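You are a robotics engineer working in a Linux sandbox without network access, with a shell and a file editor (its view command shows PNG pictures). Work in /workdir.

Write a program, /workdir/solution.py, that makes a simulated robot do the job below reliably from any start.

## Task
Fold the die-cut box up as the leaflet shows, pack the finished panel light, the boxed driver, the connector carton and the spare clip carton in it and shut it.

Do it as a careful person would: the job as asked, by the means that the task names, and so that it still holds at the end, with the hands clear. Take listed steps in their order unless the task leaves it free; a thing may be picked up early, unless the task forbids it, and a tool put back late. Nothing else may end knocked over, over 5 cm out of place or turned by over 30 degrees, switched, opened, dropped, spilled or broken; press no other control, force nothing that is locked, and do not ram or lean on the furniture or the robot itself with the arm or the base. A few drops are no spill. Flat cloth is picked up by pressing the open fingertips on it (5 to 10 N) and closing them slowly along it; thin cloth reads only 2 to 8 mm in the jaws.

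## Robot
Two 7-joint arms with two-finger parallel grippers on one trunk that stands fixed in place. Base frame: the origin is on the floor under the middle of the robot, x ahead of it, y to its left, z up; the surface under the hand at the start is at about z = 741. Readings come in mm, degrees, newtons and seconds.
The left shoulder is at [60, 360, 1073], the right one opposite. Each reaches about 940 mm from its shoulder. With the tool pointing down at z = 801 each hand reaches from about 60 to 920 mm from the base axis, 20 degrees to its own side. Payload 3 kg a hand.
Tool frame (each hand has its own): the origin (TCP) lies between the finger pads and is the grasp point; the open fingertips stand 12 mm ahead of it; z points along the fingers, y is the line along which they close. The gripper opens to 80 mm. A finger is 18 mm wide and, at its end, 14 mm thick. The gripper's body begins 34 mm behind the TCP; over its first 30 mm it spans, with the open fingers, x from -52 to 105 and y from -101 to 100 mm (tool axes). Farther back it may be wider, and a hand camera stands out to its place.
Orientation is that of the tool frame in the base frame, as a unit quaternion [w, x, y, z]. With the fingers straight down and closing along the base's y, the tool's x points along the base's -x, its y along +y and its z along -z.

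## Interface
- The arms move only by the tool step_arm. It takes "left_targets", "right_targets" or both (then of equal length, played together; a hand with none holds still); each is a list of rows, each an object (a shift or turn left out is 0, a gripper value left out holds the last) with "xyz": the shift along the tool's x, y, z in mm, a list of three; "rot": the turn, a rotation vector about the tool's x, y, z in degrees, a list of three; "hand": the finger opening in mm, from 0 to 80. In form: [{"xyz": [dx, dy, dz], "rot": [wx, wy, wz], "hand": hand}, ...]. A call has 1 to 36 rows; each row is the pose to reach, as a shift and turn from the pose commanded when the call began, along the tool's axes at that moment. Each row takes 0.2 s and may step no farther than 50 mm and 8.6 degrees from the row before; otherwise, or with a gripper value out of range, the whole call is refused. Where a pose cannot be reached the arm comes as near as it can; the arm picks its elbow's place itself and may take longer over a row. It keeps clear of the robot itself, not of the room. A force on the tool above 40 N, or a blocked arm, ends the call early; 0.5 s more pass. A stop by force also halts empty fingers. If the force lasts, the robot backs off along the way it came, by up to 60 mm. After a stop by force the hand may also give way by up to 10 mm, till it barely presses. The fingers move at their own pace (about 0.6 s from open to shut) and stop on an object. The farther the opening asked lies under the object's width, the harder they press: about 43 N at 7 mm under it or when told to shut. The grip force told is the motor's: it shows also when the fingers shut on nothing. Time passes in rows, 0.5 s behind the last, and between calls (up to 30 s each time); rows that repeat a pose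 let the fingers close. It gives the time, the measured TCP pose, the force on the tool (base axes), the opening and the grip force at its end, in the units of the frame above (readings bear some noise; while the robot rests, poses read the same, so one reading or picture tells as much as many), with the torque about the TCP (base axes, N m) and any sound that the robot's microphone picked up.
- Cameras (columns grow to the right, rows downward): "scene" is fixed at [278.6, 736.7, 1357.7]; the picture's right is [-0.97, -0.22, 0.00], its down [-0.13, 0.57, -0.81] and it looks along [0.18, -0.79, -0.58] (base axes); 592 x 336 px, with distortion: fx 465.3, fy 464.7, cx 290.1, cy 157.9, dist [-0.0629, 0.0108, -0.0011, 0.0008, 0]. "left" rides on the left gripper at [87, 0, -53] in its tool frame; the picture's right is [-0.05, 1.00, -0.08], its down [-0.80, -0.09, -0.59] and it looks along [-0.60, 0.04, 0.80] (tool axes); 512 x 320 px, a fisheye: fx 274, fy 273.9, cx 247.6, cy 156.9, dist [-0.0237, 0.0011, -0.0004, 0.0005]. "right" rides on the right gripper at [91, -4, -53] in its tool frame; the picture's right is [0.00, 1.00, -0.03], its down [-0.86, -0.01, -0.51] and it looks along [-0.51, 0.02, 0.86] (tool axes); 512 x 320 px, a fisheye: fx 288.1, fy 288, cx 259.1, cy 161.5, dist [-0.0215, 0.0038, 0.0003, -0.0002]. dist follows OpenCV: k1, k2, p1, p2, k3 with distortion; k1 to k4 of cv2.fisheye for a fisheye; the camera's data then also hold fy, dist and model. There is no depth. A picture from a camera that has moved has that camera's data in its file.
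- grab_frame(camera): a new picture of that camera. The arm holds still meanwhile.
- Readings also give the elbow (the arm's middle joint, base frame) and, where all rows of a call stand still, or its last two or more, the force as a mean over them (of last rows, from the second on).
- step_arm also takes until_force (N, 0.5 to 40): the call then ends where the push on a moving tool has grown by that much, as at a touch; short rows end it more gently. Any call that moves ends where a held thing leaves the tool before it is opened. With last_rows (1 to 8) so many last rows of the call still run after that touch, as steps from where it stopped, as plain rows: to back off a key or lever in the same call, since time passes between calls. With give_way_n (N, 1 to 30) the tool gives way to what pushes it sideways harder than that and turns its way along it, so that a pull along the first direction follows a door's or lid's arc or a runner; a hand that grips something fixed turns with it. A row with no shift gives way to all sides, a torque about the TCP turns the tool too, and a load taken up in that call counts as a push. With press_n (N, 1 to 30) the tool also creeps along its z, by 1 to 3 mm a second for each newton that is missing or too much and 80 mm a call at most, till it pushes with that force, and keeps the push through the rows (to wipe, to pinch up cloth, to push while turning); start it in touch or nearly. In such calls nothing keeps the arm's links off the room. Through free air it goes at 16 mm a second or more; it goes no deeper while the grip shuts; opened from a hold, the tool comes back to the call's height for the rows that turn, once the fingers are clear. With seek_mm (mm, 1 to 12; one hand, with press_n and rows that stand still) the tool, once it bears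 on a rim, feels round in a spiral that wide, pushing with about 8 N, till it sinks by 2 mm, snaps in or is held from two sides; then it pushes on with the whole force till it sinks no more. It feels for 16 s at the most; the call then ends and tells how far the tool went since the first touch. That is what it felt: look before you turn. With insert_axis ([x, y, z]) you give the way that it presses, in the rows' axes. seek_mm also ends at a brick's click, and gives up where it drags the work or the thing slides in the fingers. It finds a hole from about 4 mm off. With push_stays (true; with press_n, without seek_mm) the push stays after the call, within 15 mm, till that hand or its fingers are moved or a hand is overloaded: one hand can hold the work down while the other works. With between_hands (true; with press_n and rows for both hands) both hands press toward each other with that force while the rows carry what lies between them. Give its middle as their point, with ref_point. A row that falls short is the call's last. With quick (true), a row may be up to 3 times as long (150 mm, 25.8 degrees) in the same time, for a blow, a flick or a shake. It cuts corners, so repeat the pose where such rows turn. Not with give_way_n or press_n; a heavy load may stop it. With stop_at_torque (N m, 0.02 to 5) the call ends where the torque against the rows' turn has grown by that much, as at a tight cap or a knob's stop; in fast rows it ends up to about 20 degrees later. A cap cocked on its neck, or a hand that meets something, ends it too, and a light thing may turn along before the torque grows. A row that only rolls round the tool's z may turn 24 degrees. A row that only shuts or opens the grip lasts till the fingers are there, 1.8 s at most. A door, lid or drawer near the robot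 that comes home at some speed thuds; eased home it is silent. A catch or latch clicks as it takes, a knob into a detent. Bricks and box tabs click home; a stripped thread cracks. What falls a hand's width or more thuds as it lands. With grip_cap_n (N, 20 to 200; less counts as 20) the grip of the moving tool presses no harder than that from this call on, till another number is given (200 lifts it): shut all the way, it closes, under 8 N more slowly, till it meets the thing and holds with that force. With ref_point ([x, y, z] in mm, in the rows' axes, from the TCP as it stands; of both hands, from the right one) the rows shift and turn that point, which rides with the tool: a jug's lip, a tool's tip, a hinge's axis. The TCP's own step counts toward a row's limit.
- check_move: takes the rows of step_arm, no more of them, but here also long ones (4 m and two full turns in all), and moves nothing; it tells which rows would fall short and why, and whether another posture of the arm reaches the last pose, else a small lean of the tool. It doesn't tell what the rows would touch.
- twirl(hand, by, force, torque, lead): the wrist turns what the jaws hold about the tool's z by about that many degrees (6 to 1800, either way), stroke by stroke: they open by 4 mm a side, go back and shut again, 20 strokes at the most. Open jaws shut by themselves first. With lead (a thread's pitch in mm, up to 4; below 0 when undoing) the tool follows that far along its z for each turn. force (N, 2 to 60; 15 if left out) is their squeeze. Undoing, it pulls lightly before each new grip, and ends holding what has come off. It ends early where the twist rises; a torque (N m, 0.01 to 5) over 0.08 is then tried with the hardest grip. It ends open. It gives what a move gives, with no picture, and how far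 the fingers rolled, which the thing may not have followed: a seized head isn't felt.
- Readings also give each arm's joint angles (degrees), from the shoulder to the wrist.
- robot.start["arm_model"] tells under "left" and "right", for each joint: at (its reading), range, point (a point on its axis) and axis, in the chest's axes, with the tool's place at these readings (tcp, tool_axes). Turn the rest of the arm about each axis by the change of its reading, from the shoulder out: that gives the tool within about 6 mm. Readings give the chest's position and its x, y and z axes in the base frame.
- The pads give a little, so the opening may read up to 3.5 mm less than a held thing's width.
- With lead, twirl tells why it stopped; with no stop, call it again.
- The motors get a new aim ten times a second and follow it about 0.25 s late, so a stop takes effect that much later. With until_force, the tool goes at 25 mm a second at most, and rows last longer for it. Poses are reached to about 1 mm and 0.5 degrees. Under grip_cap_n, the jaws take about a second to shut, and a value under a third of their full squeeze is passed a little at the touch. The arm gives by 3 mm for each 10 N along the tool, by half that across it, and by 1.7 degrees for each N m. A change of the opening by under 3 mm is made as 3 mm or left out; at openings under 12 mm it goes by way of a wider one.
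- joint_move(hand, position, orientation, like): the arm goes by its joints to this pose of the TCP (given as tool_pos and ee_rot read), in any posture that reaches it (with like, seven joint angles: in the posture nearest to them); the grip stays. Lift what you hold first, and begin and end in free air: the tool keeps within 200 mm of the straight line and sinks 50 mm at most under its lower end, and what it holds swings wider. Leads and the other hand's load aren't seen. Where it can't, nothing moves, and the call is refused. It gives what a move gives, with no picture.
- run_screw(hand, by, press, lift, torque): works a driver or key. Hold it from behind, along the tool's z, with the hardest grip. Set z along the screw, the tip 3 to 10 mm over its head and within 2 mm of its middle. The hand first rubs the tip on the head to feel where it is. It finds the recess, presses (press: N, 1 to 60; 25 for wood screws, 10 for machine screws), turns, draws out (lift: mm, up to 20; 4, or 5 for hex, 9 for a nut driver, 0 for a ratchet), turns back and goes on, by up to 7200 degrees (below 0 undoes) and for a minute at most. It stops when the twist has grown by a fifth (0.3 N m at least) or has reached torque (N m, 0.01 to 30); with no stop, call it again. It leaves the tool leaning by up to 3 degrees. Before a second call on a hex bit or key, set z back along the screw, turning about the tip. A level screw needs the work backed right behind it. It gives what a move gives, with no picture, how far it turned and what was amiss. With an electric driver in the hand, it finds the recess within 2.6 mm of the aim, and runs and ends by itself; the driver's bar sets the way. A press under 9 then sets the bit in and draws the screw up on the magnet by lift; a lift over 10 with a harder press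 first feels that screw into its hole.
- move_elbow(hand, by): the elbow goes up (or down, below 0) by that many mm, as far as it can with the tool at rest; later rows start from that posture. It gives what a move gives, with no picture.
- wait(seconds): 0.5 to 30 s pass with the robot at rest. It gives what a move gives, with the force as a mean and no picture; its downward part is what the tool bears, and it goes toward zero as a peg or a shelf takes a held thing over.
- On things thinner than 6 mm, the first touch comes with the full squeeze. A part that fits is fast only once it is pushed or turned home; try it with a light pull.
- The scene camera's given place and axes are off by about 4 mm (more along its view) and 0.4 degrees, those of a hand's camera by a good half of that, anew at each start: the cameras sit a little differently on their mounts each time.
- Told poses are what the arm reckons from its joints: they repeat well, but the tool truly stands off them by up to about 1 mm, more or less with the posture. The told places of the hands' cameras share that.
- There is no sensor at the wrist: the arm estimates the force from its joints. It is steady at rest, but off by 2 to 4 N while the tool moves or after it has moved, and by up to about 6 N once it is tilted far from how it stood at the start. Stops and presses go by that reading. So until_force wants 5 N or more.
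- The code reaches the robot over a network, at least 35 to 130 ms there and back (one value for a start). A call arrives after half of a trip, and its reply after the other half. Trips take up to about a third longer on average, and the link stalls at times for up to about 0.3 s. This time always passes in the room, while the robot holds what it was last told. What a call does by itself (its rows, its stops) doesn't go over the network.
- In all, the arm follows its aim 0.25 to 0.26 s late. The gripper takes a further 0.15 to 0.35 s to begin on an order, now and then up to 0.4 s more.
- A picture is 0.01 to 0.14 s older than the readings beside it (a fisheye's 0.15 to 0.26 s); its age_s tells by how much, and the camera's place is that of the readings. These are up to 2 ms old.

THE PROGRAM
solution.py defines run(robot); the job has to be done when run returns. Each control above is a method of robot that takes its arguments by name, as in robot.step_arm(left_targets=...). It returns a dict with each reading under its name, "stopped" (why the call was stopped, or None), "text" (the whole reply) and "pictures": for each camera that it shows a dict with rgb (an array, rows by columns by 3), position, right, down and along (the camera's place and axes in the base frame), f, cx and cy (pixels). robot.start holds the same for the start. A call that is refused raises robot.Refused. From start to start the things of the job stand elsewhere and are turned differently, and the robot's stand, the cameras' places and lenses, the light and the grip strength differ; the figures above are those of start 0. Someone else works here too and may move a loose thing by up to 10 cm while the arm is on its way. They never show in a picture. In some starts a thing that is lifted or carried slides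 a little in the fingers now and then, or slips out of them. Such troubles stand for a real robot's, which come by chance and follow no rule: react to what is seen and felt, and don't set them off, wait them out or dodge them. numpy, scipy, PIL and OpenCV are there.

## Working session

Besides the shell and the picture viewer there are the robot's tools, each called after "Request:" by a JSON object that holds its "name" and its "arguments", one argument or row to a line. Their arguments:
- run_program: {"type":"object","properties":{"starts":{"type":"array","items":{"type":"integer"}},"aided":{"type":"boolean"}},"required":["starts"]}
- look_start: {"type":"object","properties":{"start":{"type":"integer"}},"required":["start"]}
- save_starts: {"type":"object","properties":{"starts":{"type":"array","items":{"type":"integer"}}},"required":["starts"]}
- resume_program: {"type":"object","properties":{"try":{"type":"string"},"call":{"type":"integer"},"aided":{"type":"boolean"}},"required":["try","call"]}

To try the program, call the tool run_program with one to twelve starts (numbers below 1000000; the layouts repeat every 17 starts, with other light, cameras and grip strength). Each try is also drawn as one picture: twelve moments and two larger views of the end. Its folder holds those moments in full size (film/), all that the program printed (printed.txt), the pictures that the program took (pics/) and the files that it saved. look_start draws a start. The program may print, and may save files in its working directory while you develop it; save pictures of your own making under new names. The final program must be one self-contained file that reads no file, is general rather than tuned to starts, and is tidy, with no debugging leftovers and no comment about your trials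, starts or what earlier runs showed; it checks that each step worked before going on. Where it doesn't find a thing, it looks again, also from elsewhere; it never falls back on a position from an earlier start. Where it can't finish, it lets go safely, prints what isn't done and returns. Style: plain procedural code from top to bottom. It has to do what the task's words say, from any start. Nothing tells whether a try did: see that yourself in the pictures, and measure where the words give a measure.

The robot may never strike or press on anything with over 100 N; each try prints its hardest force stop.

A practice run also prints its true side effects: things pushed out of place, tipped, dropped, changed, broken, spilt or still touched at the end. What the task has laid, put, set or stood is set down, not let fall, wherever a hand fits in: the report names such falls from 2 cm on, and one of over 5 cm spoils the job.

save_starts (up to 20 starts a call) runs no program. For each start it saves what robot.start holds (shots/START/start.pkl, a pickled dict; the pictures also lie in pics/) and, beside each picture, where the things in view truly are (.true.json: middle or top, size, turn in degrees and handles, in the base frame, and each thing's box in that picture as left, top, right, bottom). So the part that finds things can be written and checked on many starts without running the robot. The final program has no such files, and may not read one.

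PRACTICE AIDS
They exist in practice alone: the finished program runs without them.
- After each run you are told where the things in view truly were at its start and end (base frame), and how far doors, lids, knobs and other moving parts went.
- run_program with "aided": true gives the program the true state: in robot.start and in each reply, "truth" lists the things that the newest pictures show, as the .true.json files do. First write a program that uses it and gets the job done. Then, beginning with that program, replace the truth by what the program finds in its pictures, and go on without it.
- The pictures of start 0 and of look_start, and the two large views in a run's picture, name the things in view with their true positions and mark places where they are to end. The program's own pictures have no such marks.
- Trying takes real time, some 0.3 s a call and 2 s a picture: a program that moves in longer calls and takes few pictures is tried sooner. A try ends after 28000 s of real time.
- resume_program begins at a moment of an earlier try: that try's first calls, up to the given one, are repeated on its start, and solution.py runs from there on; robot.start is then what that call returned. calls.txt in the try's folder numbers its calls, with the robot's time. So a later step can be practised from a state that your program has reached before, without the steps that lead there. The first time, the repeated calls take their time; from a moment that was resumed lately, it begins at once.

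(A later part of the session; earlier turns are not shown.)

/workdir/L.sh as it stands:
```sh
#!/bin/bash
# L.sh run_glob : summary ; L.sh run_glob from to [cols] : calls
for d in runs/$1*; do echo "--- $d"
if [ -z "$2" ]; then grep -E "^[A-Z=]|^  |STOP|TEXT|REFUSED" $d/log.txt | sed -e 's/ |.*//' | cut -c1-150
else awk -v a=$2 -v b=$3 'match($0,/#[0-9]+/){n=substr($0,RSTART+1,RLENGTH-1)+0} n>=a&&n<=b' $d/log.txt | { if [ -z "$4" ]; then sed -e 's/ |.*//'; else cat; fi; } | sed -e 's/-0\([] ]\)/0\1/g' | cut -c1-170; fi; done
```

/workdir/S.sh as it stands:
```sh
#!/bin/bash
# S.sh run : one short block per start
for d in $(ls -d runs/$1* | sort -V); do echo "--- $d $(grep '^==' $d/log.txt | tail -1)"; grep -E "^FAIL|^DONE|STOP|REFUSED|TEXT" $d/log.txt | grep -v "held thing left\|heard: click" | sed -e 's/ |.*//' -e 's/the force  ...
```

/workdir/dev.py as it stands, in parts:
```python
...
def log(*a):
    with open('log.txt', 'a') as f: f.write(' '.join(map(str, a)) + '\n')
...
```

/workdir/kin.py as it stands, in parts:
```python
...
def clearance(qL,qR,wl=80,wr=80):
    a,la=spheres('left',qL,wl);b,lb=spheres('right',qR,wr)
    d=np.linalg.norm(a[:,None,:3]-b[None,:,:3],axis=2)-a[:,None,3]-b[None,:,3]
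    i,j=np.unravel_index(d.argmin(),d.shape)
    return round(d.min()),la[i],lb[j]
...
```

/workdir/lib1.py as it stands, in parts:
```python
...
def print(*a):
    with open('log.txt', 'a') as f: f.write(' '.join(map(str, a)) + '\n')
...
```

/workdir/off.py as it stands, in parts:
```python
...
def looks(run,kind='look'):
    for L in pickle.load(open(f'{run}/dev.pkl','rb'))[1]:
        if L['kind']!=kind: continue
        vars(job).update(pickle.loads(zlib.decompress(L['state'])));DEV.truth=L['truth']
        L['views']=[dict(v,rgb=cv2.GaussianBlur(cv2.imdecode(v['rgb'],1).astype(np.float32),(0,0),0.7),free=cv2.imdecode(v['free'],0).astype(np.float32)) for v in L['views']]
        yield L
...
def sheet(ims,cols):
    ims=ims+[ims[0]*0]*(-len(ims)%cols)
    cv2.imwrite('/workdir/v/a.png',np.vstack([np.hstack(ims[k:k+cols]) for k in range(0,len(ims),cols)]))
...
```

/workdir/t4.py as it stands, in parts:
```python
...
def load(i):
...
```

```bash
cd /workdir && ./S.sh 093 4; for s in 58 59 61; do n=$(grep "== .* lower_lid" runs/093_start$s/log.txt | sed -e 's/== #//' -e 's/ .*//'); ./L.sh 093_start$s $n 900 | grep -v "stand_asi" | cut -c1-150; done
```

```text
--- runs/093_start57 == #651 tuck_flap 114 t=1356 real=1956
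DONE
--- runs/093_start58 == #649 tuck_flap 114 t=1330 real=1971
DONE
--- runs/093_start59 == #659 tuck_flap 114 t=1310 real=1905
DONE
--- runs/093_start60 == #666 tuck_flap 114 t=1348 real=1947
 #611 TEXT heard: thud
DONE
--- runs/093_start61 == #660 tuck_flap 118 t=1344 real=1958
 #315 lift_edge l [0.6 177.1 13.9] e[1 28 -47] F[-2 1 -0] w60.1/0.1 o[1 -0 2] STOP in row 3 (right hand):  40 N 
 #653 tuck_flap l [0.0 97.5 75.2] e[0 -2 -0] F[-2 3 -0] w0.0/16.3 o[1 -2 5] STOP in row 20 (right hand):  40 N 
 #653 tuck_flap r [2.7 -72.8 67.8] e[3 -4 7] F[1 -2 5] w75.9/0.1 o[-2 3 -0] STOP in row 20 (right hand):  40 N 
DONE
--- runs/093_start62 == #363 roll_front t=716 real=950
 #217 REFUSED joint_move it found no way there; nothing moved
 #307 fold_ear r [-86.5 -80.0 42.7] e[2 33 -0] F[-0 -1 -1] w5.8/0.3 o[-1 -0 1] STOP in row 19 (left hand):  40 N 
 #365 hover l [4.9 206.0 119.0] e[5 -1 24] F[1 -1 4] w30.1/0.0 o[-1 0 2] STOP in row 2 (left hand):  48 N 
FAIL Stuck('the left hand met something') travel:149 < hover:263 < roll_front:1187 < fold_front:1234 < rest:1712
--- runs/093_start63 == #635 tuck_flap 114 t=1322 real=1958
DONE
--- runs/093_start64 == #626 tuck_flap 114 t=1249 real=1866
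 #137 lift_edge r [143.7 -11.0 14.7] e[6 -1 1] F[4 1 -0] w59.5/0.1 o[-2 1 3] STOP in row 2 (left hand):  40 N 
DONE
--- runs/093_start65 == #659 tuck_flap 114 t=1393 real=2033
DONE
--- runs/093_start66 == #648 tuck_flap 114 t=1359 real=1960
DONE
--- runs/093_start67 == #633 tuck_flap 118 t=1314 real=1954
 #626 tuck_flap l [0.0 99.0 74.2] e[0 -1 -1] F[-1 4 0] w0.0/28.9 o[-1 -3 6] STOP in row 20 (right hand):  40 N 
 #626 tuck_flap r [2.2 -73.9 66.6] e[2 -5 5] F[-1 -3 6] w75.8/0.1 o[-1 4 0] STOP in row 20 (right hand):  40 N 
DONE
--- runs/093_start68 == #662 tuck_flap 114 t=1355 real=1994
DONE
--- runs/093_start58
== #646 lower_lid t=1318 real=1944
 #647 lower_lid r [-0.3 -76.4 69.4] e[0 0 1] F[-4 -2 0] w76.1/0.0 o[2 -2 -3] 
LOOK #649 l 0.95 [521 8 748 -0.5] err[-0.8 0.1 -0.3 -0.3] bac=90 lid=64(72) fla=nan(10) fs=89 fw=89 fbe=90 ns=90 nw=88 nbe=90 
== #649 tuck_flap 114 t=1330 real=1971
 #650 hover l [-0.2 118.8 155.2] e[0 0 0] F[1 0 -2] w0.0/19.7 o[-3 -1 -1] 
 #651 hover l [-0.2 119.5 104.8] e[0 0 0] F[1 -3 -1] w0.0/20.0 o[-3 -2 0] 
 #652 tuck_flap l [0.6 89.7 102.4] e[1 1 -1] F[1 3 -3] w0.0/20.1 o[-7 -4 9] 
 #653 tuck_flap l [0.9 101.0 75.4] e[1 1 0] F[0 1 -2] w0.0/20.0 o[1 -4 3] 
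 #653 tuck_flap r [1.4 -70.5 64.0] e[1 -2 3] F[1 -4 3] w75.6/0.1 o[0 1 -2] 
 #654 tuck_flap l [0.2 111.0 80.0] e[0 -1 0] F[0 -3 0] w0.0/20.1 o[1 -3 2] 
LOOK #659 l 0.92 [524 14 748 -0.3] err[2.1 0.3 -0.3 -0.3] bac=90 lid=81 fs=89 fw=89 fbe=90 ns=90 nw=88 nbe=90 
 #660 press_lid r [0.3 -66.5 59.5] e[0 0 2] F[-1 0 2] w75.8/0.1 o[2 -1 -3] 
 #661 press_lid r [0.3 -89.1 73.0] e[0 0 1] F[-1 1 -2] w76.1/0.0 o[2 -1 -3] 
LOOK #668 lr 0.96 [523 15 748 -0.2] err[0.2 0.5 -0.3 -0.2] fro=90 led=81 inn=98 bac=90 lid=89(91) fla=91 ffe=90 fbe=90 nfe=90 nbe=90 
DONE
LOOK #671 end [523 15 748 -0.2] err[0.4 0.4 -0.3 -0.2] fro=90 led=81 inn=98 bac=90 lid=89 fla=91 fs=89 ffe=90 fbe=90 ns=90 nw=88 nfe=90 nbe=90 
  end finished  [26 -11 21] yaw -180 tilt 180
  end boxed dri [-84 -54 14] yaw -90 tilt 0
  end connector [-84 57 13] yaw 0 tilt 0
  end spare cli [-84 12 13] yaw -180 tilt 0
--- runs/093_start59
== #656 lower_lid t=1297 real=1879
 #657 lower_lid r [0.8 -77.1 69.5] e[1 -1 1] F[1 -3 3] w75.9/0.1 o[-2 0 0] 
LOOK #659 l 0.95 [559 10 742 1.0] err[2.0 -0.1 0.2 0.0] bac=90 lid=63(64) fla=57(71) fs=89 fw=88 fbe=90 ns=90 nw=89 nbe=91 
== #659 tuck_flap 114 t=1310 real=1905
 #660 hover l [0.4 119.7 154.0] e[0 0 -1] F[-2 0 0] w0.0/13.9 o[1 -2 2] 
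 #661 hover l [-0.3 119.2 105.7] e[0 0 0] F[-1 -1 0] w0.0/14.1 o[1 -2 2] 
 #662 tuck_flap l [-0.0 90.1 102.3] e[0 2 -1] F[-1 4 -1] w0.0/14.0 o[-3 -7 10] 
 #663 tuck_flap l [0.2 101.0 75.1] e[0 1 -1] F[-1 4 -2] w0.0/13.8 o[2 -5 4] 
 #663 tuck_flap r [2.8 -70.9 64.7] e[3 -2 4] F[2 -5 4] w75.6/0.1 o[-1 4 -2] 
 #664 tuck_flap l [1.0 111.8 80.1] e[1 0 0] F[-1 -2 0] w0.0/13.4 o[3 -3 3] 
LOOK #669 l 0.94 [562 19 742 1.2] err[2.2 0.5 0.2 -0.0] bac=90 lid=80 fla=96 fs=89 fw=88 fbe=90 ns=90 nw=89 nbe=91 
 #670 press_lid r [1.1 -66.1 58.9] e[1 0 1] F[2 0 2] w76.1/0.4 o[-1 -1 0] 
 #671 press_lid r [0.8 -89.7 72.9] e[1 0 1] F[2 0 1] w76.0/0.0 o[-1 -1 0] 
LOOK #678 lr 0.96 [561 21 742 1.3] err[0.2 0.7 0.2 -0.1] fro=90 led=82 inn=98 bac=90 lid=89(91) fla=91 fw=88 ffe=90 fbe=90 nfe=90 nbe=91 
DONE
LOOK #681 end [561 21 742 1.3] err[0.3 0.7 0.2 0.0] fro=90 led=82 inn=98 bac=90 lid=89 fla=91 fs=89 fw=88 ffe=90 fbe=90 ns=90 nfe=90 nbe=91 
  end finished  [26 -11 21] yaw -179 tilt 180
  end boxed dri [-79 -55 14] yaw -90 tilt 0
  end connector [-84 58 13] yaw 1 tilt 0
  end spare cli [-86 11 13] yaw 0 tilt 0
--- runs/093_start61
== #646 lower_lid t=1312 real=1896
 #647 lower_lid r [1.3 -77.2 69.8] e[1 -1 1] F[0 -1 3] w75.9/0.1 o[-1 0 0] 
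LOOK #649 l 0.94 [527 11 734 1.8] err[1.7 -0.4 0.7 0.3] bac=90 lid=62(64) fla=57(61) fs=89 fw=88 fbe=90 ns=90 nw=88 nbe=91 
== #649 tuck_flap 114 t=1325 real=1922
 #650 hover l [-1.6 118.9 154.1] e[-2 0 -1] F[0 0 0] w0.0/16.6 o[-1 0 4] 
 #651 hover l [0.7 119.3 105.6] e[1 0 0] F[-2 0 1] w0.0/16.2 o[0 1 4] 
 #652 tuck_flap l [0.6 89.2 103.1] e[1 1 0] F[1 5 -1] w0.0/17.2 o[-2 -6 13] 
 #653 tuck_flap l [0.0 97.5 75.2] e[0 -2 0] F[-2 3 0] w0.0/16.3 o[1 -2 5] STOP in row 20 (right hand): the force on the tool passed its limit at 40 N 
 #653 tuck_flap r [2.7 -72.8 67.8] e[3 -4 7] F[1 -2 5] w75.9/0.1 o[-2 3 0] STOP in row 20 (right hand): the force on the tool passed its limit at 40 N
 #654 tuck_flap l [0.1 111.6 80.4] e[0 0 1] F[0 2 0] w0.0/15.8 o[2 -2 3] 
LOOK #659 l 0.79 [531 22 734 3.0] err[1.5 0.5 0.7 0.5] inn=97 bac=90 lid=75 fs=89 fw=88 fbe=90 ns=90 nw=88 nbe=91 
 #660 shut_lid r [0.3 -75.5 67.3] e[0 1 -1] F[-1 0 3] w76.1/0.6 o[-1 1 0] 
== #660 tuck_flap 118 t=1344 real=1958
 #661 hover l [0.4 120.7 154.5] e[0 1 0] F[0 1 0] w0.0/18.0 o[1 -1 4] 
 #662 hover l [0.1 119.9 105.7] e[0 1 0] F[-1 1 1] w0.0/17.8 o[0 0 3] 
 #663 tuck_flap l [0.1 87.0 103.4] e[0 0 0] F[-1 5 0] w0.0/17.9 o[0 -5 4] 
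 #664 tuck_flap l [-0.3 99.8 75.2] e[0 0 0] F[0 0 0] w0.0/18.2 o[0 -2 4] 
 #664 tuck_flap r [-0.2 -68.8 62.4] e[0 0 1] F[0 -2 4] w76.1/0.4 o[0 0 0] 
 #665 tuck_flap l [-1.1 111.3 79.9] e[-1 0 0] F[-1 1 0] w0.0/17.7 o[1 -2 4] 
LOOK #670 l 0.98 [529 22 734 3.0] err[0.2 0.6 0.7 0.4] bac=87 lid=87 fla=91 fs=89 fw=88 fbe=89 ns=90 nw=88 nbe=90 
 #671 press_lid r [-0.0 -66.6 58.4] e[0 0 1] F[0 -1 2] w75.9/0.0 o[-1 0 0] 
 #672 press_lid r [-0.9 -89.0 72.0] e[-1 0 0] F[2 1 0] w75.9/0.1 o[0 0 0] 
LOOK #679 lr 0.98 [529 23 734 2.9] err[0.2 0.1 0.7 0.2] fro=90 led=82 inn=97 bac=88 lid=92(92) fla=88 fw=88 ffe=90 fbe=90 nbe=90 
DONE
LOOK #682 end [529 23 734 2.9] err[0.2 0.2 0.7 0.3] fro=90 led=82 inn=97 bac=88 lid=92 fla=88 fs=89 fw=88 ffe=90 fbe=90 ns=90 nbe=90 
  end finished  [25 -11 20] yaw -181 tilt 180
  end boxed dri [-85 -53 13] yaw -91 tilt 0
  end connector [-85 58 12] yaw 0 tilt 0
  end spare cli [-85 13 12] yaw 0 tilt 0
```

```bash
cd /workdir && for d in runs/086* runs/093*; do n=$(grep "== .* lower_lid" $d/log.txt | sed -e 's/== #//' -e 's/ .*//'); [ -z "$n" ] && continue; echo "$d $(grep LOOK $d/log.txt | awk -v n=$n '{k=substr($2,2)+0} k>n-22&&k<n+15' | sed -e 's/^[^[]*//' -e 's/ err\(\[[^]]*\]\).* bac=\([0-9]*\)/ b\2/' -e 's/ fla=.*//' -e 's/ fs=.*//' | tr '\n' ' ') $(grep -m1 'tuck_flap l' $d/log.txt | sed -e 's/.* o\[/o[/' -e 's/ |.*//')"; done; python3 - <<'EOF'
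from off import *
ims=[]
for r,ns in (('093_start58',(649,659,668)),('093_start61',(649,659)),('093_start59',(669,678))):
    for L in looks('runs/'+r):
        if L['n'] in ns:
            for v in L['views']: ims.append(np.clip(v['rgb']*1.5,0,255).astype(np.uint8)[...,::-1])
sheet(ims,3)
EOF
```

```text
runs/086_start38 [571 -75 744 -0.2] b14(13) lid=-2 [572 -71 744 0.1] b90 lid=65(67) [573 -69 744 0.1] b87 lid=86(102)  o[0 -1 1] 
runs/086_start40 [583 3 734 0.9] b14(13) lid=-2 [584 7 734 1.7] b90 lid=66(68) [584 9 734 1.9] b87 lid=86(56)  o[-1 -3 -1] 
runs/086_start41 [513 3 732 1.0] b14(13) lid=-2 [515 10 732 1.7] b90 lid=62(64) [517 11 732 2.2] b87 lid=86(63)  o[3 0 -0] 
runs/086_start48 [610 2 744 -0.4] b14(12) [613 13 744 0.3] b90 lid=62(63) [615 12 744 0.7] b87 lid=87(71)  o[2 -3 -0] 
runs/086_start53 [458 0 750 0.2] b14(13) lid=-2 [457 5 750 0.9] b90 lid=64(72)  o[0 0 0] 
runs/086_start56 [544 -9 750 0.8] b14(13) lid=-2 [545 -1 750 1.6] b90 lid=63(72) [547 0 750 1.6] b87 lid=87(71)  o[1 -1 -1] 
runs/093_start57 [589 4 744 0.8] b14(13) lid=-2 [592 9 744 1.4] b90 lid=65(67) [592 10 744 1.5] b88 lid=86  o[-1 -3 2] 
runs/093_start58 [521 2 748 -0.4] b14(12) lid=-2 [521 8 748 -0.5] b90 lid=64(72) [524 14 748 -0.3] b90 lid=81  o[-7 -4 9] 
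runs/093_start59 [558 3 742 0.6] b14(13) [559 10 742 1.0] b90 lid=63(64) [562 19 742 1.2] b90 lid=80  o[-3 -7 10] 
runs/093_start60 [576 4 749 1.6] b14(13) lid=-2 [578 5 749 2.2] b90 lid=66(67) [577 5 749 2.4] b87 lid=87  o[-1 -1 -2] 
runs/093_start61 [524 4 734 0.7] b14(13) [527 11 734 1.8] b90 lid=62(64) [531 22 734 3.0] b90 lid=75  o[-2 -6 13] 
runs/093_start63 [506 2 746 -0.1] b14(13) lid=-2 [508 6 746 0.2] b90 lid=64(67) [508 5 746 0.2] b88 lid=85  o[0 -2 -0] 
runs/093_start64 [504 -20 744 0.2] b14(12) lid=-2 [507 -15 744 0.7] b90 lid=66(69) [506 -15 744 0.8] b88 lid=87  o[2 -3 -0] 
runs/093_start65 [608 3 744 1.3] b14(12) lid=-2 [610 7 744 2.0] b90 lid=66(68) [609 8 744 2.3] b87 lid=87  o[0 -0 -0] 
runs/093_start66 [554 -106 743 0.4] b14(13) [554 -101 743 0.8] b90 lid=64(67) [554 -103 743 0.8] b88 lid=86  o[1 0 2] 
runs/093_start67 [593 -51 735 0.7] b14(12) lid=-2 [594 -40 735 1.2] b90 lid=63(65) [597 -28 735 1.8] b90 lid=75  o[-5 -6 13] 
runs/093_start68 [485 0 748 -0.4] b14(13) [484 4 748 0.2] b90 lid=66(68) [481 4 748 0.0] b88 lid=87  o[-1 -3 3] 
```

View /workdir/v/a.png

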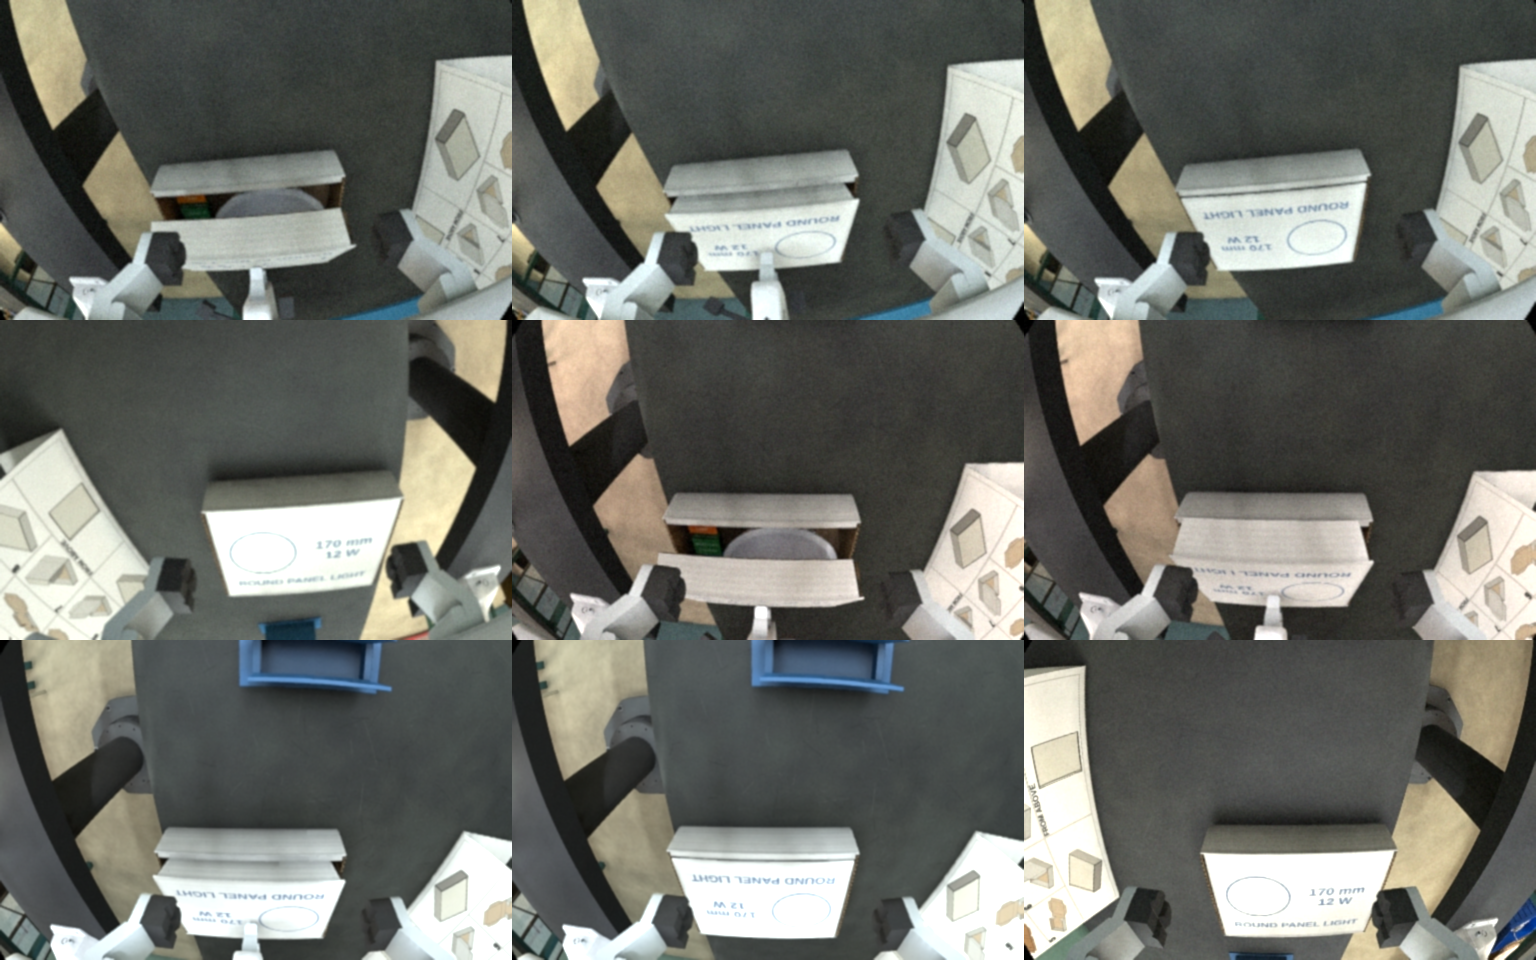

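```bash
cd /workdir && ./L.sh 093_start62 | sed -n '/fold_ears/,$p' | cut -c1-140; ./L.sh 093_start62 296 312 | cut -c1-120;  ./L.sh 093_start62 340 368 | cut -c1-120
```

```text
== #227 fold_ears t=436 real=513
== #227 shift_tray t=436 real=513
LOOK #241 lr 0.91 [500 -44 740 -5.8] err[0.9 0.2 -0.2 0.3] ffe=-7 fbe=-7 
== #247 fold_ear 1 1 t=469 real=545
LOOK #260 l 0.94 [499 -44 740 -5.9] err[0.3 0.3 -0.2 -0.1] fs=84(85) ffe=92(94) fbe=-7 nbe=-7 
== #260 fold_ear -1 1 t=502 real=602
LOOK #274 l 0.94 [503 -44 740 -6.6] err[-0.3 0.2 -0.2 0.0] fbe=-7 ns=84(85) nfe=90(92) nbe=-7 
LOOK #285 lr 0.94 [503 -44 740 -6.4] err[0.7 0.8 -0.2 0.4] ffe=92 fbe=-7 
== #290 fold_ear 1 -1 t=558 real=684
LOOK #303 r 0.78 [504 -41 740 -6.9] err[0.8 3.9 -0.2 -0.3] fs=84(86) ffe=92 fbe=90(84) ns=84 nfe=90 
== #303 fold_ear -1 -1 t=592 real=745
 #307 fold_ear r [-86.5 -80.0 42.7] e[2 33 -0] F[-0 -1 -1] w5.8/0.3 o[-1 -0 1] STOP in row 19 (left hand): the force on the tool passed its 
LOOK #316 r 0.85 [513 -16 740 -9.3] err[-0.2 0.4 -0.2 -0.1] fs=84 ffe=92 ns=85(86) nfe=105 nbe=68(68) 
LOOK #324 r 0.81 [515 -9 740 -7.4] err[0.8 1.8 -0.2 -0.6] fs=82 ffe=100 ns=85(85) nfe=107 nbe=93(91) 
LOOK #335 lr 0.85 [515 -12 740 -6.5] err[0.4 0.1 -0.2 0.2] ffe=92 fbe=89 
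== #335 fold_front t=657 real=857
LOOK #352 l 0.74 [515 -10 740 -6.8] err[-0.8 0.8 -0.2 -0.1] fro=-0(1) led=31(33) inn=5 fs=82 ffe=92 fbe=89 ns=82 nfe=90 nbe=93 
LOOK #363 l 0.76 [515 -9 740 -6.7] err[-1.0 0.8 -0.2 -0.0] fro=44 led=33(32) fs=82 ffe=92 fbe=89 ns=82 nfe=90 nbe=93 
== #363 roll_front t=716 real=950
 #365 hover l [4.9 206.0 119.0] e[5 -1 24] F[1 -1 4] w30.1/0.0 o[-1 0 2] STOP in row 2 (left hand): the force on the tool passed its limit a
FAIL Stuck('the left hand met something') travel:149 < hover:263 < roll_front:1187 < fold_front:1234 < rest:1712
LOOK #368 end [515 -9 740 -6.7] err[-1.2 0.8 -0.2 -0.0] fro=43 led=33 fs=82 fbe=89 ns=82 nbe=93 
  end finished  [28 316 88] yaw 1 tilt 93
  end boxed dri [190 -461 11] yaw -171 tilt 0
  end connector [-103 -592 10] yaw -168 tilt 0
  end spare cli [-9 -528 10] yaw 1 tilt 0
--- runs/093_start62
 #296 hover r [115.0 -146.4 83.5] e[0 0 -1] F[0 1 -2] w49.9/0.1 o[-5 3 15] 
 #297 hover r [114.2 -146.4 37.0] e[-1 0 1] F[-1 0 -2] w49.9/0.1 o[-4 3 14] 
 #298 fold_ear r [118.0 -67.1 36.5] e[1 1 1] F[-1 -1 0] w11.7/0.0 o[-5 3 15] 
 #299 fold_ear r [104.0 -67.3 36.5] e[0 1 1] F[0 0 -1] w79.8/0.1 o[-4 3 14] 
 #300 fold_ear r [94.8 -59.6 36.3] e[1 0 0] F[-1 1 -1] w79.8/0.1 o[-5 3 14] 
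 #301 overlook r [100.4 -114.3 164.6] e[0 1 0] F[0 1 -1] w79.8/0.1 o[-4 4 13] 
LOOK #303 r 0.78 [504 -41 740 -6.9] err[0.8 3.9 -0.2 -0.3] fs=84(86) ffe=92 fbe=90(84) ns=84 nfe=90 
== #303 fold_ear -1 -1 t=592 real=745
 #304 hover r [-127.0 -131.5 95.7] e[1 1 1] F[0 0 0] w55.7/0.0 o[-5 3 14] 
 #305 hover r [-127.4 -132.6 41.5] e[0 0 0] F[0 0 -1] w55.7/0.1 o[-5 3 14] 
 #306 fold_ear r [-121.6 -131.4 41.1] e[0 1 0] F[-2 0 -1] w5.1/0.0 o[-5 3 14] 
 #307 fold_ear r [-86.5 -80.0 42.7] e[2 33 0] F[0 -1 -1] w5.8/0.3 o[-1 0 1] STOP in row 19 (left hand): the force on the
 #308 fold_ear r [-90.3 -113.0 88.6] e[-2 0 0] F[0 0 -2] w29.8/0.1 o[-1 1 1] 
 #309 hover r [-116.1 -145.9 85.3] e[-1 0 0] F[-1 0 -1] w49.8/0.1 o[-1 1 1] 
 #310 hover r [-115.5 -145.4 36.0] e[0 1 0] F[0 0 -1] w49.8/0.0 o[0 0 0] 
 #311 fold_ear r [-117.5 -68.8 36.3] e[0 -1 0] F[0 0 -2] w12.8/1.6 o[0 0 0] 
 #312 fold_ear r [-103.5 -68.0 36.7] e[0 0 1] F[-1 0 -1] w79.8/0.1 o[0 0 1] 
--- runs/093_start62
 #340 touch_car r [0.5 -38.5 17.5] e[1 0 13] F[0 0 -1] w0.0/27.2 o[0 0 1] touch
 #341 hold_down r [1.6 -36.9 17.0] e[1 2 0] F[-3 -7 19] w0.0/26.8 o[1 0 1] 
 #342 hover l [0.1 186.1 89.8] e[0 0 0] F[2 -1 1] w60.0/0.1 o[-2 -6 18] 
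 #343 hover l [0.2 184.8 22.3] e[0 -1 0] F[-1 0 1] w60.0/0.1 o[-3 -6 19] 
 #344 lift_edge l [-0.8 185.6 15.0] e[-1 0 6] F[0 0 1] w60.0/0.1 o[-3 -6 21] touch
 #345 lift_edge l [0.8 179.9 14.7] e[1 4 0] F[0 10 4] w61.2/4.9 o[-2 -5 20] 
 #346 lift_edge l [0.9 179.7 14.6] e[1 5 0] F[-2 12 4] w61.5/5.1 o[-2 -6 20] 
 #347 lift_edge l [0.9 179.5 14.5] e[1 6 0] F[-1 14 5] w61.7/6.3 o[-2 -6 20] 
 #348 lift_edge l [0.7 153.7 62.9] e[1 3 1] F[-2 7 6] w61.0/4.0 o[-2 -6 20] 
 #349 lift_edge l [0.8 184.9 48.4] e[1 0 -1] F[0 -1 -1] w60.0/0.0 o[-2 -6 18] 
 #350 overlook l [-39.7 150.6 163.7] e[0 1 -1] F[2 0 -1] w79.9/0.1 o[-2 -6 20] 
LOOK #352 l 0.74 [515 -10 740 -6.8] err[-0.8 0.8 -0.2 -0.1] fro=-0(1) led=31(33) inn=5 fs=82 ffe=92 fbe=89 ns=82 nfe=90 
 #353 hover l [0.6 185.4 101.2] e[1 0 1] F[0 0 1] w49.9/0.0 o[-2 -6 19] 
 #354 hover l [-0.3 185.4 36.1] e[0 0 0] F[1 0 1] w49.9/0.1 o[-2 -6 19] 
 #355 crease_fr l [0.5 152.1 46.0] e[1 0 0] F[1 1 1] w16.4/0.8 o[-2 -6 20] 
 #356 crease_fr l [0.4 152.1 46.2] e[0 0 0] F[2 1 2] w2.8/35.4 o[-2 -6 20] 
 #357 crease_fr l [0.1 98.6 97.5] e[0 2 6] F[-5 6 12] w2.9/34.9 o[-2 -6 20] 
 #358 crease_fr l [0.1 134.6 83.9] e[0 2 3] F[-3 6 8] w2.9/34.8 o[-2 -6 20] 
 #359 crease_fr l [-0.4 135.0 84.4] e[0 2 3] F[1 0 0] w39.8/0.0 o[-2 -6 20] 
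 #360 crease_fr l [-0.6 132.7 130.9] e[-1 0 1] F[1 -1 1] w39.8/0.0 o[-2 -6 20] 
 #361 overlook l [-39.9 149.8 164.7] e[0 0 0] F[0 0 1] w79.8/0.0 o[-2 -6 20] 
LOOK #363 l 0.76 [515 -9 740 -6.7] err[-1.0 0.8 -0.2 -0.0] fro=44 led=33(32) fs=82 ffe=92 fbe=89 ns=82 nfe=90 nbe=93 
== #363 roll_front t=716 real=950
 #364 hover l [0.9 207.1 126.6] e[1 0 2] F[1 -3 6] w30.1/0.1 o[-1 -3 20] 
 #365 hover l [4.9 206.0 119.0] e[5 -1 24] F[1 -1 4] w30.1/0.0 o[-1 0 2] STOP in row 2 (left hand): the force on the too
FAIL Stuck('the left hand met something') travel:149 < hover:263 < roll_front:1187 < fold_front:1234 < rest:1712
LOOK #368 end [515 -9 740 -6.7] err[-1.2 0.8 -0.2 -0.0] fro=43 led=33 fs=82 fbe=89 ns=82 nbe=93 
  end finished  [28 316 88] yaw 1 tilt 93
  end boxed dri [190 -461 11] yaw -171 tilt 0
  end connector [-103 -592 10] yaw -168 tilt 0
  end spare cli [-9 -528 10] yaw 1 tilt 0
```

```bash
cd /workdir && grep -H "STOP" runs/0[789]*/log.txt | grep -v "held thing" | sed -e 's/ |.*//' -e 's/the force on the tool passed its limit at//' -e 's/(the read.*//' -e 's/runs.//' -e 's/.log.txt//' -e 's/ e\[.*STOP/ /' | cut -c1-130; cat dry.py | head -60; grep -m1 "#307" runs/093_start62/log.txt; grep -E "#(288|289|290) " runs/093_start62/log.txt; grep -E "^ *307" runs/093_start62/calls.txt | cut -c1-600
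```

```text
070_start0: #291 lift_edge l [0.7 174.5 16.7]  in row 4 (right hand):  43 N 
070_start0: #303 raise_fro l [-0.3 150.1 47.0]  in row 14 (right hand):  44 N 
070_start0: #317 stand_asi r [-6.4 -16.9 48.4]  in row 3 (left hand):  40 N 
071_start12: #342 roll_fron l [3.0 80.1 68.4]  in row 12 (left hand):  44 N 
071_start3: #134 lift_edge r [136.7 -13.1 18.1]  in row 4 (left hand):  40 N 
071_start3: #191 fold_ear l [115.7 68.1 35.5]  in row 22 (right hand):  40 N 
071_start3: #311 crease_fr l [0.3 130.9 78.2]  in row 1 (right hand):  50 N 
071_start3: #331 roll_fron l [3.4 84.9 75.1]  in row 5 (left hand):  40 N 
073_start0: #204 overfold r [179.5 -23.6 19.0]  in row 4 (right hand):  42 N 
073_start1: #171 lift_edge r [143.4 -11.0 15.0]  in row 2 (left hand):  40 N 
073_start1: #204 overfold r [179.8 -22.9 19.9]  in row 4 (right hand):  42 N 
073_start5: #171 lift_edge r [141.4 -12.6 26.6]  in row 8 (left hand):  40 N 
073_start5: #197 lift_edge r [137.6 -12.2 15.6]  in row 2 (left hand):  40 N 
073_start5: #213 lift_edge r [139.0 -12.9 16.6]  in row 2 (left hand):  40 N 
073_start5: #498 lift_edge r [88.4 -266.3 45.0]  in row 3 (left hand):  47 N 
073_start6: #177 overfold r [179.5 -23.9 17.4]  in row 4 (right hand):  40 N 
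073_start7: #191 overfold r [179.7 -21.8 19.9]  in row 4 (right hand):  40 N 
077_start0: #392 lock_fron l [-0.4 93.3 22.9]  in row 3 (left hand):  47 N 
077_start15: #627 tuck_lid r [4.1 -39.7 222.3]  in row 2 (right hand):  41 N 
077_start2: #82 check_cam l [85.6 96.3 234.0]  in row 15 (right hand):  45 N 
077_start6: #531 slide_lam l [25.5 -45.0 50.5]  in row 10 (left hand):  40 N 
077_start7: #317 touch_car r [-0.3 -38.5 17.9]  in row 9 (right hand):  40 N 
077_start7: #375 lock_fron l [0.7 94.7 22.3]  in row 3 (left hand):  40 N 
082_start17: #37 set_aside r [-55.1 -598.1 20.1]  in row 15 (right hand):  40 N 
082_start17: #218 lift_edge r [138.2 -11.3 15.5]  in row 2 (left hand):  40 N 
082_start22: #534 slide_lam l [24.7 -46.3 51.7]  in row 11 (left hand):  40 N 
082_start26: #562 slide_lam l [24.7 -40.8 51.1]  in row 8 (left hand):  40 N 
082_start29: #362 lock_fron l [1.7 94.5 22.8]  in row 9 (left hand):  42 N 
082_start29: #544 slide_lam l [21.0 -14.1 50.9]  in row 14 (left hand):  40 N 
086_start38: #227 lift_edge r [139.3 -10.3 16.1]  in row 2 (left hand):  40 N 
086_start47: #290 lift_edge l [0.7 176.0 25.2]  in row 9 (right hand):  40 N 
086_start48: #167 lift_edge r [140.9 -12.1 15.7]  in row 2 (left hand):  40 N 
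086_start49: #551 slide_lam l [25.5 -44.9 51.2]  in row 12 (left hand):  40 N 
090_start8: #675 hover r [5.3 -79.8 138.0]  in row 2 (right hand):  48 N 
093_start61: #315 lift_edge l [0.6 177.1 13.9]  in row 3 (right hand):  40 N 
093_start61: #653 tuck_flap l [0.0 97.5 75.2]  in row 20 (right hand):  40 N 
093_start61: #653 tuck_flap r [2.7 -72.8 67.8]  in row 20 (right hand):  40 N 
093_start62: #307 fold_ear r [-86.5 -80.0 42.7]  in row 19 (left hand):  40 N 
093_start62: #365 hover l [4.9 206.0 119.0]  in row 2 (left hand):  48 N 
093_start64: #137 lift_edge r [143.7 -11.0 14.7]  in row 2 (left hand):  40 N 
093_start67: #626 tuck_flap l [0.0 99.0 74.2]  in row 20 (right hand):  40 N 
093_start67: #626 tuck_flap r [2.2 -73.9 66.6]  in row 20 (right hand):  40 N 
# kinematic dry run: dry.py edge racky [slope]
import sys,pickle,kin
exec(''.join(open(f'/workdir/s{k}.py').read() for k in (1,2,3,4)))
edge,racky=map(float,sys.argv[1:3]);slope=float(sys.argv[3]) if len(sys.argv)>3 else 0
st=pickle.load(open('shots/0/start.pkl','rb'))
worst={}
def who():
    f=sys._getframe(2);n=[]
    while f.f_code.co_name!='<module>':
        if f.f_code.co_name not in('move','go','travel','feel','set_fingers','step_arm'): n.append(f.f_code.co_name+(str([f.f_locals.get(k) for k in 'st' if k in f.f_locals]) if f.f_code.co_name in('stand_up','fold_ear') else ''))
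        f=f.f_back
    return '<'.join(n)
def note(kind,v,txt=''):
    k=(who(),kind)
    if v>worst.get(k,(-1e9,))[0]: worst[k]=(v,txt)
class Fake:
    class Refused(Exception): pass
    def __init__(s):
        s.start=dict(st);s.q={h:np.array(st[h+'_joint angles'],float) for h in HANDS};s.w={h:80 for h in HANDS}
        job.reply=st;s.p={h:tool_pose(h) for h in HANDS}
    def rep(s):
        r=dict(st,stopped=None,text='heard: click click')
        for h in HANDS: r.update({h+'_tool_pos':s.p[h][0],h+'_ee_rot':np.roll(Rotation.from_matrix(s.p[h][1]).as_quat(),1),h+'_joint angles':s.q[h],h+'_grip_width':max(s.w[h],3),h+'_grasp_force':12})
        return r
    def step_arm(s,**k):
        for h in HANDS:
            p,R=s.p[h]
            for row in k.get(h+'_targets',()):
                s.p[h]=p+R@row['xyz'],R@Rotation.from_rotvec(row['rot'],degrees=True).as_matrix();s.w[h]=row.get('hand',s.w[h])
                q,e=kin.ik(h,*s.p[h],q0=s.q[h],q3=None,it=25);d=abs(q-s.q[h]).max();s.q[h]=q
                t=f"{h[0]} {in_box(s.p[h][0]).round()} q{q.round()}"
                if e>1.5: note('reach',e,t)
                if q[3]<42: note('stretch',-q[3],t)
                if q[3]>169: note('near',q[3],t)
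                if d>28: note('jump',d,t)
                c=kin.clearance(s.q['left'],s.q['right'],s.w['left'],s.w['right'])
                if c[0]<35: note('meet',-c[0],str(c[1:])+t)
        return s.rep()
    def joint_move(s,hand,position,orientation,like):
        q,e=kin.ik(hand,*s.p[hand],q0=like,q3=like[2])
        if e<2: s.q[hand]=q
        else: note('elbow',e)
        return s.rep()
begin(Fake())
job.edge=(slope,edge);job.rack=np.array([edge+200,racky,830.]);plan_places()
job.origin=np.r_[job.side_place[:2],741.];job.yaw=-9
def look(h,*c):
    for n in c:
        if job.folds[n]==83: job.folds[n]=89
def feel(hand,pose):
    go(hand,[shifted(pose,UP*min(10,norm(job.aim[hand][0]-pose[0])*0.4))]);return True
fit_outline=lambda v,m,g,*a:g;keep_holding=lambda:0;holds_something=lambda h:True
find_lamp=lambda v:SimpleNamespace(middle=job.rack,yaw=0);take_view=lambda h:0;find_lamp_in_box=lambda v:LAMP_PLACE
_sf=set_fingers
def set_fingers(h,w,**k):
    x=_sf(h,w,**k);return 35 if sys._getframe(1).f_code.co_name=='take_lamp' else x
def pack_carton(name,v):
    travel('right',[raised(job.aim['right'],180),(np.array([edge+200,-540,836.]),orient(180),30)]);set_elbow('right',0);lower_carton(v,30)
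for h in HANDS: stand_aside(h)
for step in list(STEPS.values())[3:]: step()
 #307 fold_ear r [-86.5 -80.0 42.7] e[2 33 -0] F[-0 -1 -1] w5.8/0.3 o[-1 -0 1] STOP in row 19 (left hand): the force on the tool passed its limit at 40 N (the readings are from | 0 22 27 147 -49 15 -125
 #288 touch_car l [-0.8 139.8 25.9] e[-1 -0 -0] F[-0 1 -0] w0.0/27.4 o[0 -0 -0]  | 28 30 2 129 -2 20 -65
 #289 touch_car l [0.5 140.0 15.5] e[0 -0 13] F[1 0 -0] w0.0/27.8 o[0 -0 -0] touch | 28 32 2 129 -2 19 -65
 #290 hold_down l [0.5 140.0 15.4] e[0 0 -0] F[-5 3 14] w0.0/27.3 o[0 -0 -1]  | 28 32 2 129 -2 19 -65
== #290 fold_ear 1 -1 t=558 real=684
307 605.6 s step_arm
```

```bash
cd /workdir && grep -h "fold_ear r" runs/093_start62/log.txt | sed -n '7,9p' | sed -e 's/ e\[.*|/ |/'; grep -E "#30[45] " runs/093_start62/log.txt| sed -e 's/ e\[.*|/ |/'; for e in "340 302" "310 380" "480 350" "420 195"; do echo "== $e"; python3 dry.py $e | cut -c1-170; done; python3 - <<'EOF'
import kin, numpy as np
print(kin.clearance(np.array([28,32,2,129,-2,19,-65.]),np.array([0,22,27,147,-49,15,-125.]),0,5))
EOF
for d in runs/08[26]* runs/093*; do awk '/fold_ear -1 -1/{f=1} f&&/fold_ear r/{n++; if(n==2){print FILENAME, $0; exit}}' $d/log.txt | sed -e 's/runs.//' -e 's/.log.txt//' -e 's/#.* o\[/o[/'; done | sort -t'|' -k2 | awk '{print}' | cut -c1-70 | paste - - | head -20
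```

```text
 #306 fold_ear r [-121.6 -131.4 41.1] | 26 14 1 160 -30 4 -26
 #307 fold_ear r [-86.5 -80.0 42.7] | 0 22 27 147 -49 15 -125
 #308 fold_ear r [-90.3 -113.0 88.6] | -1 8 30 156 -23 16 -92
 #304 hover r [-127.0 -131.5 95.7] | 20 1 13 164 -9 13 -41
 #305 hover r [-127.4 -132.6 41.5] | 27 14 1 160 -30 4 -25
== 340 302
== 310 380
== 480 350
== 420 195
(55, 5, 8)
086_start35  o[-4 2 15]  | -1 16 17 157 -47 7 -82	086_start49  o[-2 1 15]  | -3 16 11 156 -35 6 -102
093_start66  o[-4 2 16]  | -3 16 12 155 -31 7 -105	093_start62  o[-1 -0 1] STOP in row 19 (left hand): the force on the t
086_start47  o[-3 3 17]  | 10 18 10 154 -44 6 -82	082_start29  o[-4 0 15]  | 10 18 20 149 -36 14 -79
093_start58  o[-4 0 14]  | 10 19 20 149 -35 13 -81	082_start33  o[-7 1 16]  | 10 21 7 148 -22 9 -108
093_start67  o[-5 1 15]  | 10 21 8 146 -21 11 -106	082_start22  o[-5 0 17]  | 11 20 12 151 -34 9 -90
093_start63  o[-5 3 16]  | 12 19 19 149 -36 14 -78	093_start68  o[-2 -1 16]  | 14 16 19 154 -36 11 -77
082_start27  o[-3 -0 14]  | 14 22 15 147 -35 12 -81	093_start60  o[-3 0 15]  | 15 20 10 145 -22 14 -99
082_start26  o[-4 1 16]  | 15 21 10 144 -22 14 -98	093_start59  o[-5 -0 15]  | 15 22 14 144 -27 15 -90
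093_start61  o[-6 2 17]  | 16 21 14 147 -36 11 -80	086_start41  o[-4 1 18]  | 16 21 15 148 -38 11 -78
086_start53  o[-5 1 17]  | 18 13 16 157 -38 9 -73	086_start42  o[-4 1 14]  | 18 23 10 144 -27 12 -89
086_start48  o[-4 1 13]  | 18 25 10 136 -19 18 -98	082_start19  o[-3 1 15]  | 19 17 15 155 -42 9 -69
093_start57  o[-6 4 15]  | 19 23 10 139 -21 16 -95	086_start40  o[-3 0 15]  | 19 25 10 139 -23 15 -93
093_start65  o[-5 3 16]  | 19 25 9 135 -20 18 -98	086_start38  o[-2 4 15]  | 3 17 10 153 -27 9 -104
082_start30  o[-3 1 14]  | 4 15 17 155 -39 9 -84	093_start64  o[-3 1 15]  | 5 16 17 155 -41 9 -82
082_start28  o[-5 1 14]  | 6 17 18 153 -39 10 -81	082_start17  o[-5 0 16]  | 8 16 23 154 -41 12 -74
086_start56  o[-3 1 15]  | 8 17 15 152 -32 11 -91	082_start20  o[-5 2 17]  | 8 29 18 133 -31 20 -91
086_start54  o[-3 0 14]  | 9 28 18 132 -30 21 -92	Traceback (most recent call last):
  File "/workdir/dry.py", line 60, in <module>
    for step in list(STEPS.values())[3:]: step()
                                          ~~~~^^
  File "<string>", line 1065, in fold_sides
  File "<string>", line 1044, in stand_up
  File "<string>", line 284, in hold_down
  File "<string>", line 278, in touch_card
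TypeError: feel() takes 2 positional arguments but 3 were given
Traceback (most recent call last):
  File "/workdir/dry.py", line 60, in <module>
    for step in list(STEPS.values())[3:]: step()
                                          ~~~~^^
  File "<string>", line 1065, in fold_sides
  File "<string>", line 1044, in stand_up
  File "<string>", line 284, in hold_down
  File "<string>", line 278, in touch_card
TypeError: feel() takes 2 positional arguments but 3 were given
Traceback (most recent call last):
  File "/workdir/dry.py", line 60, in <module>
    for step in list(STEPS.values())[3:]: step()
                                          ~~~~^^
  File "<string>", line 1065, in fold_sides
  File "<string>", line 1044, in stand_up
  File "<string>", line 284, in hold_down
  File "<string>", line 278, in touch_card
TypeError: feel() takes 2 positional arguments but 3 were given
Traceback (most recent call last):
  File "/workdir/dry.py", line 60, in <module>
    for step in list(STEPS.values())[3:]: step()
                                          ~~~~^^
  File "<string>", line 1065, in fold_sides
  File "<string>", line 1044, in stand_up
  File "<string>", line 284, in hold_down
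  File "<string>", line 278, in touch_card
TypeError: feel() takes 2 positional arguments but 3 were given
```

```bash
cd /workdir && python3 - <<'EOF'
import pickle,zlib,glob,re,numpy as np
from types import SimpleNamespace
np.set_printoptions(suppress=True,precision=1,linewidth=200)
out={}
for d in sorted(glob.glob('runs/08[26]*')+glob.glob('runs/093*')):
    S=pickle.load(open(d+'/dev.pkl','rb'))[0]
    marks=re.findall(r'== #(\d+) (.*) t=',open(d+'/log.txt').read())
    for name,pl in (('stand_up side 1','side'),('fold_ears','side'),('fold_ear 1 1','tray'),('fold_front','tray'),('roll_front','tray'),('stand_up wing -1','wing'),('stand_up wing 1','wing'),('raise_back','pack'),('pack_cartons','pack')):
        for n,m in marks:
            if m.startswith(name):
                s=pickle.loads(zlib.decompress(S[int(n)]));out.setdefault(name,[]).append(np.r_[s['origin'][:2],s['yaw']]-s[pl+'_place']);break
for k,v in out.items(): v=np.sort(v,0);print(k,len(v),'min',v[0],v[1],'med',np.median(v,0),'max',v[-2],v[-1])
EOF
```

```text
stand_up side 1 33 min [-0.1 -0.2 -3.6] [ 0.8  0.3 -2.9] med [ 6.8  3.2 -1.3] max [13.   5.7  2.9] [15.5  6.9  3.1]
fold_ears 33 min [-1.1 -4.9 -4.3] [-0.9 -3.5 -4.2] med [ 6.1  0.4 -2.2] max [13.1  3.   1.7] [13.9  3.3  2.2]
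fold_ear 1 1 33 min [-1.8 -1.2 -0.1] [-1.5 -1.1 -0.1] med [0.2 0.6 0.2] max [1.5 2.7 0.7] [1.7 3.  0.7]
fold_front 33 min [-3.3 -1.7 -0.5] [-3.1 -1.6 -0.5] med [2.5 0.6 0.2] max [5.4 2.9 1. ] [14.8 33.1  1.1]
roll_front 33 min [-4.1 -2.9 -0.8] [-3.2 -1.2 -0.7] med [3.  2.1 0.2] max [15.1  5.   0.7] [19.6 36.2  0.7]
stand_up wing -1 29 min [-1.3 -1.3 -0.4] [-0.4 -1.1 -0.4] med [0.9 0.3 0.2] max [2.2 2.6 0.9] [2.6 2.7 0.9]
stand_up wing 1 29 min [ 2.1 -1.5 -1.9] [ 2.3  0.1 -1.7] med [ 4.3  1.3 -0.6] max [ 7.7  4.  -0.2] [10.   4.6 -0.2]
raise_back 29 min [-1.6 -1.4 -0.2] [-1.3 -1.1 -0.2] med [0.5 0.8 0.2] max [1.2 1.8 0.5] [1.3 2.7 0.6]
pack_cartons 27 min [-0.9 -1.3 -0.8] [-0.  -1.  -0.6] med [2.8 1.7 0.5] max [6.8 3.1 1.1] [6.8 3.1 1.8]
```

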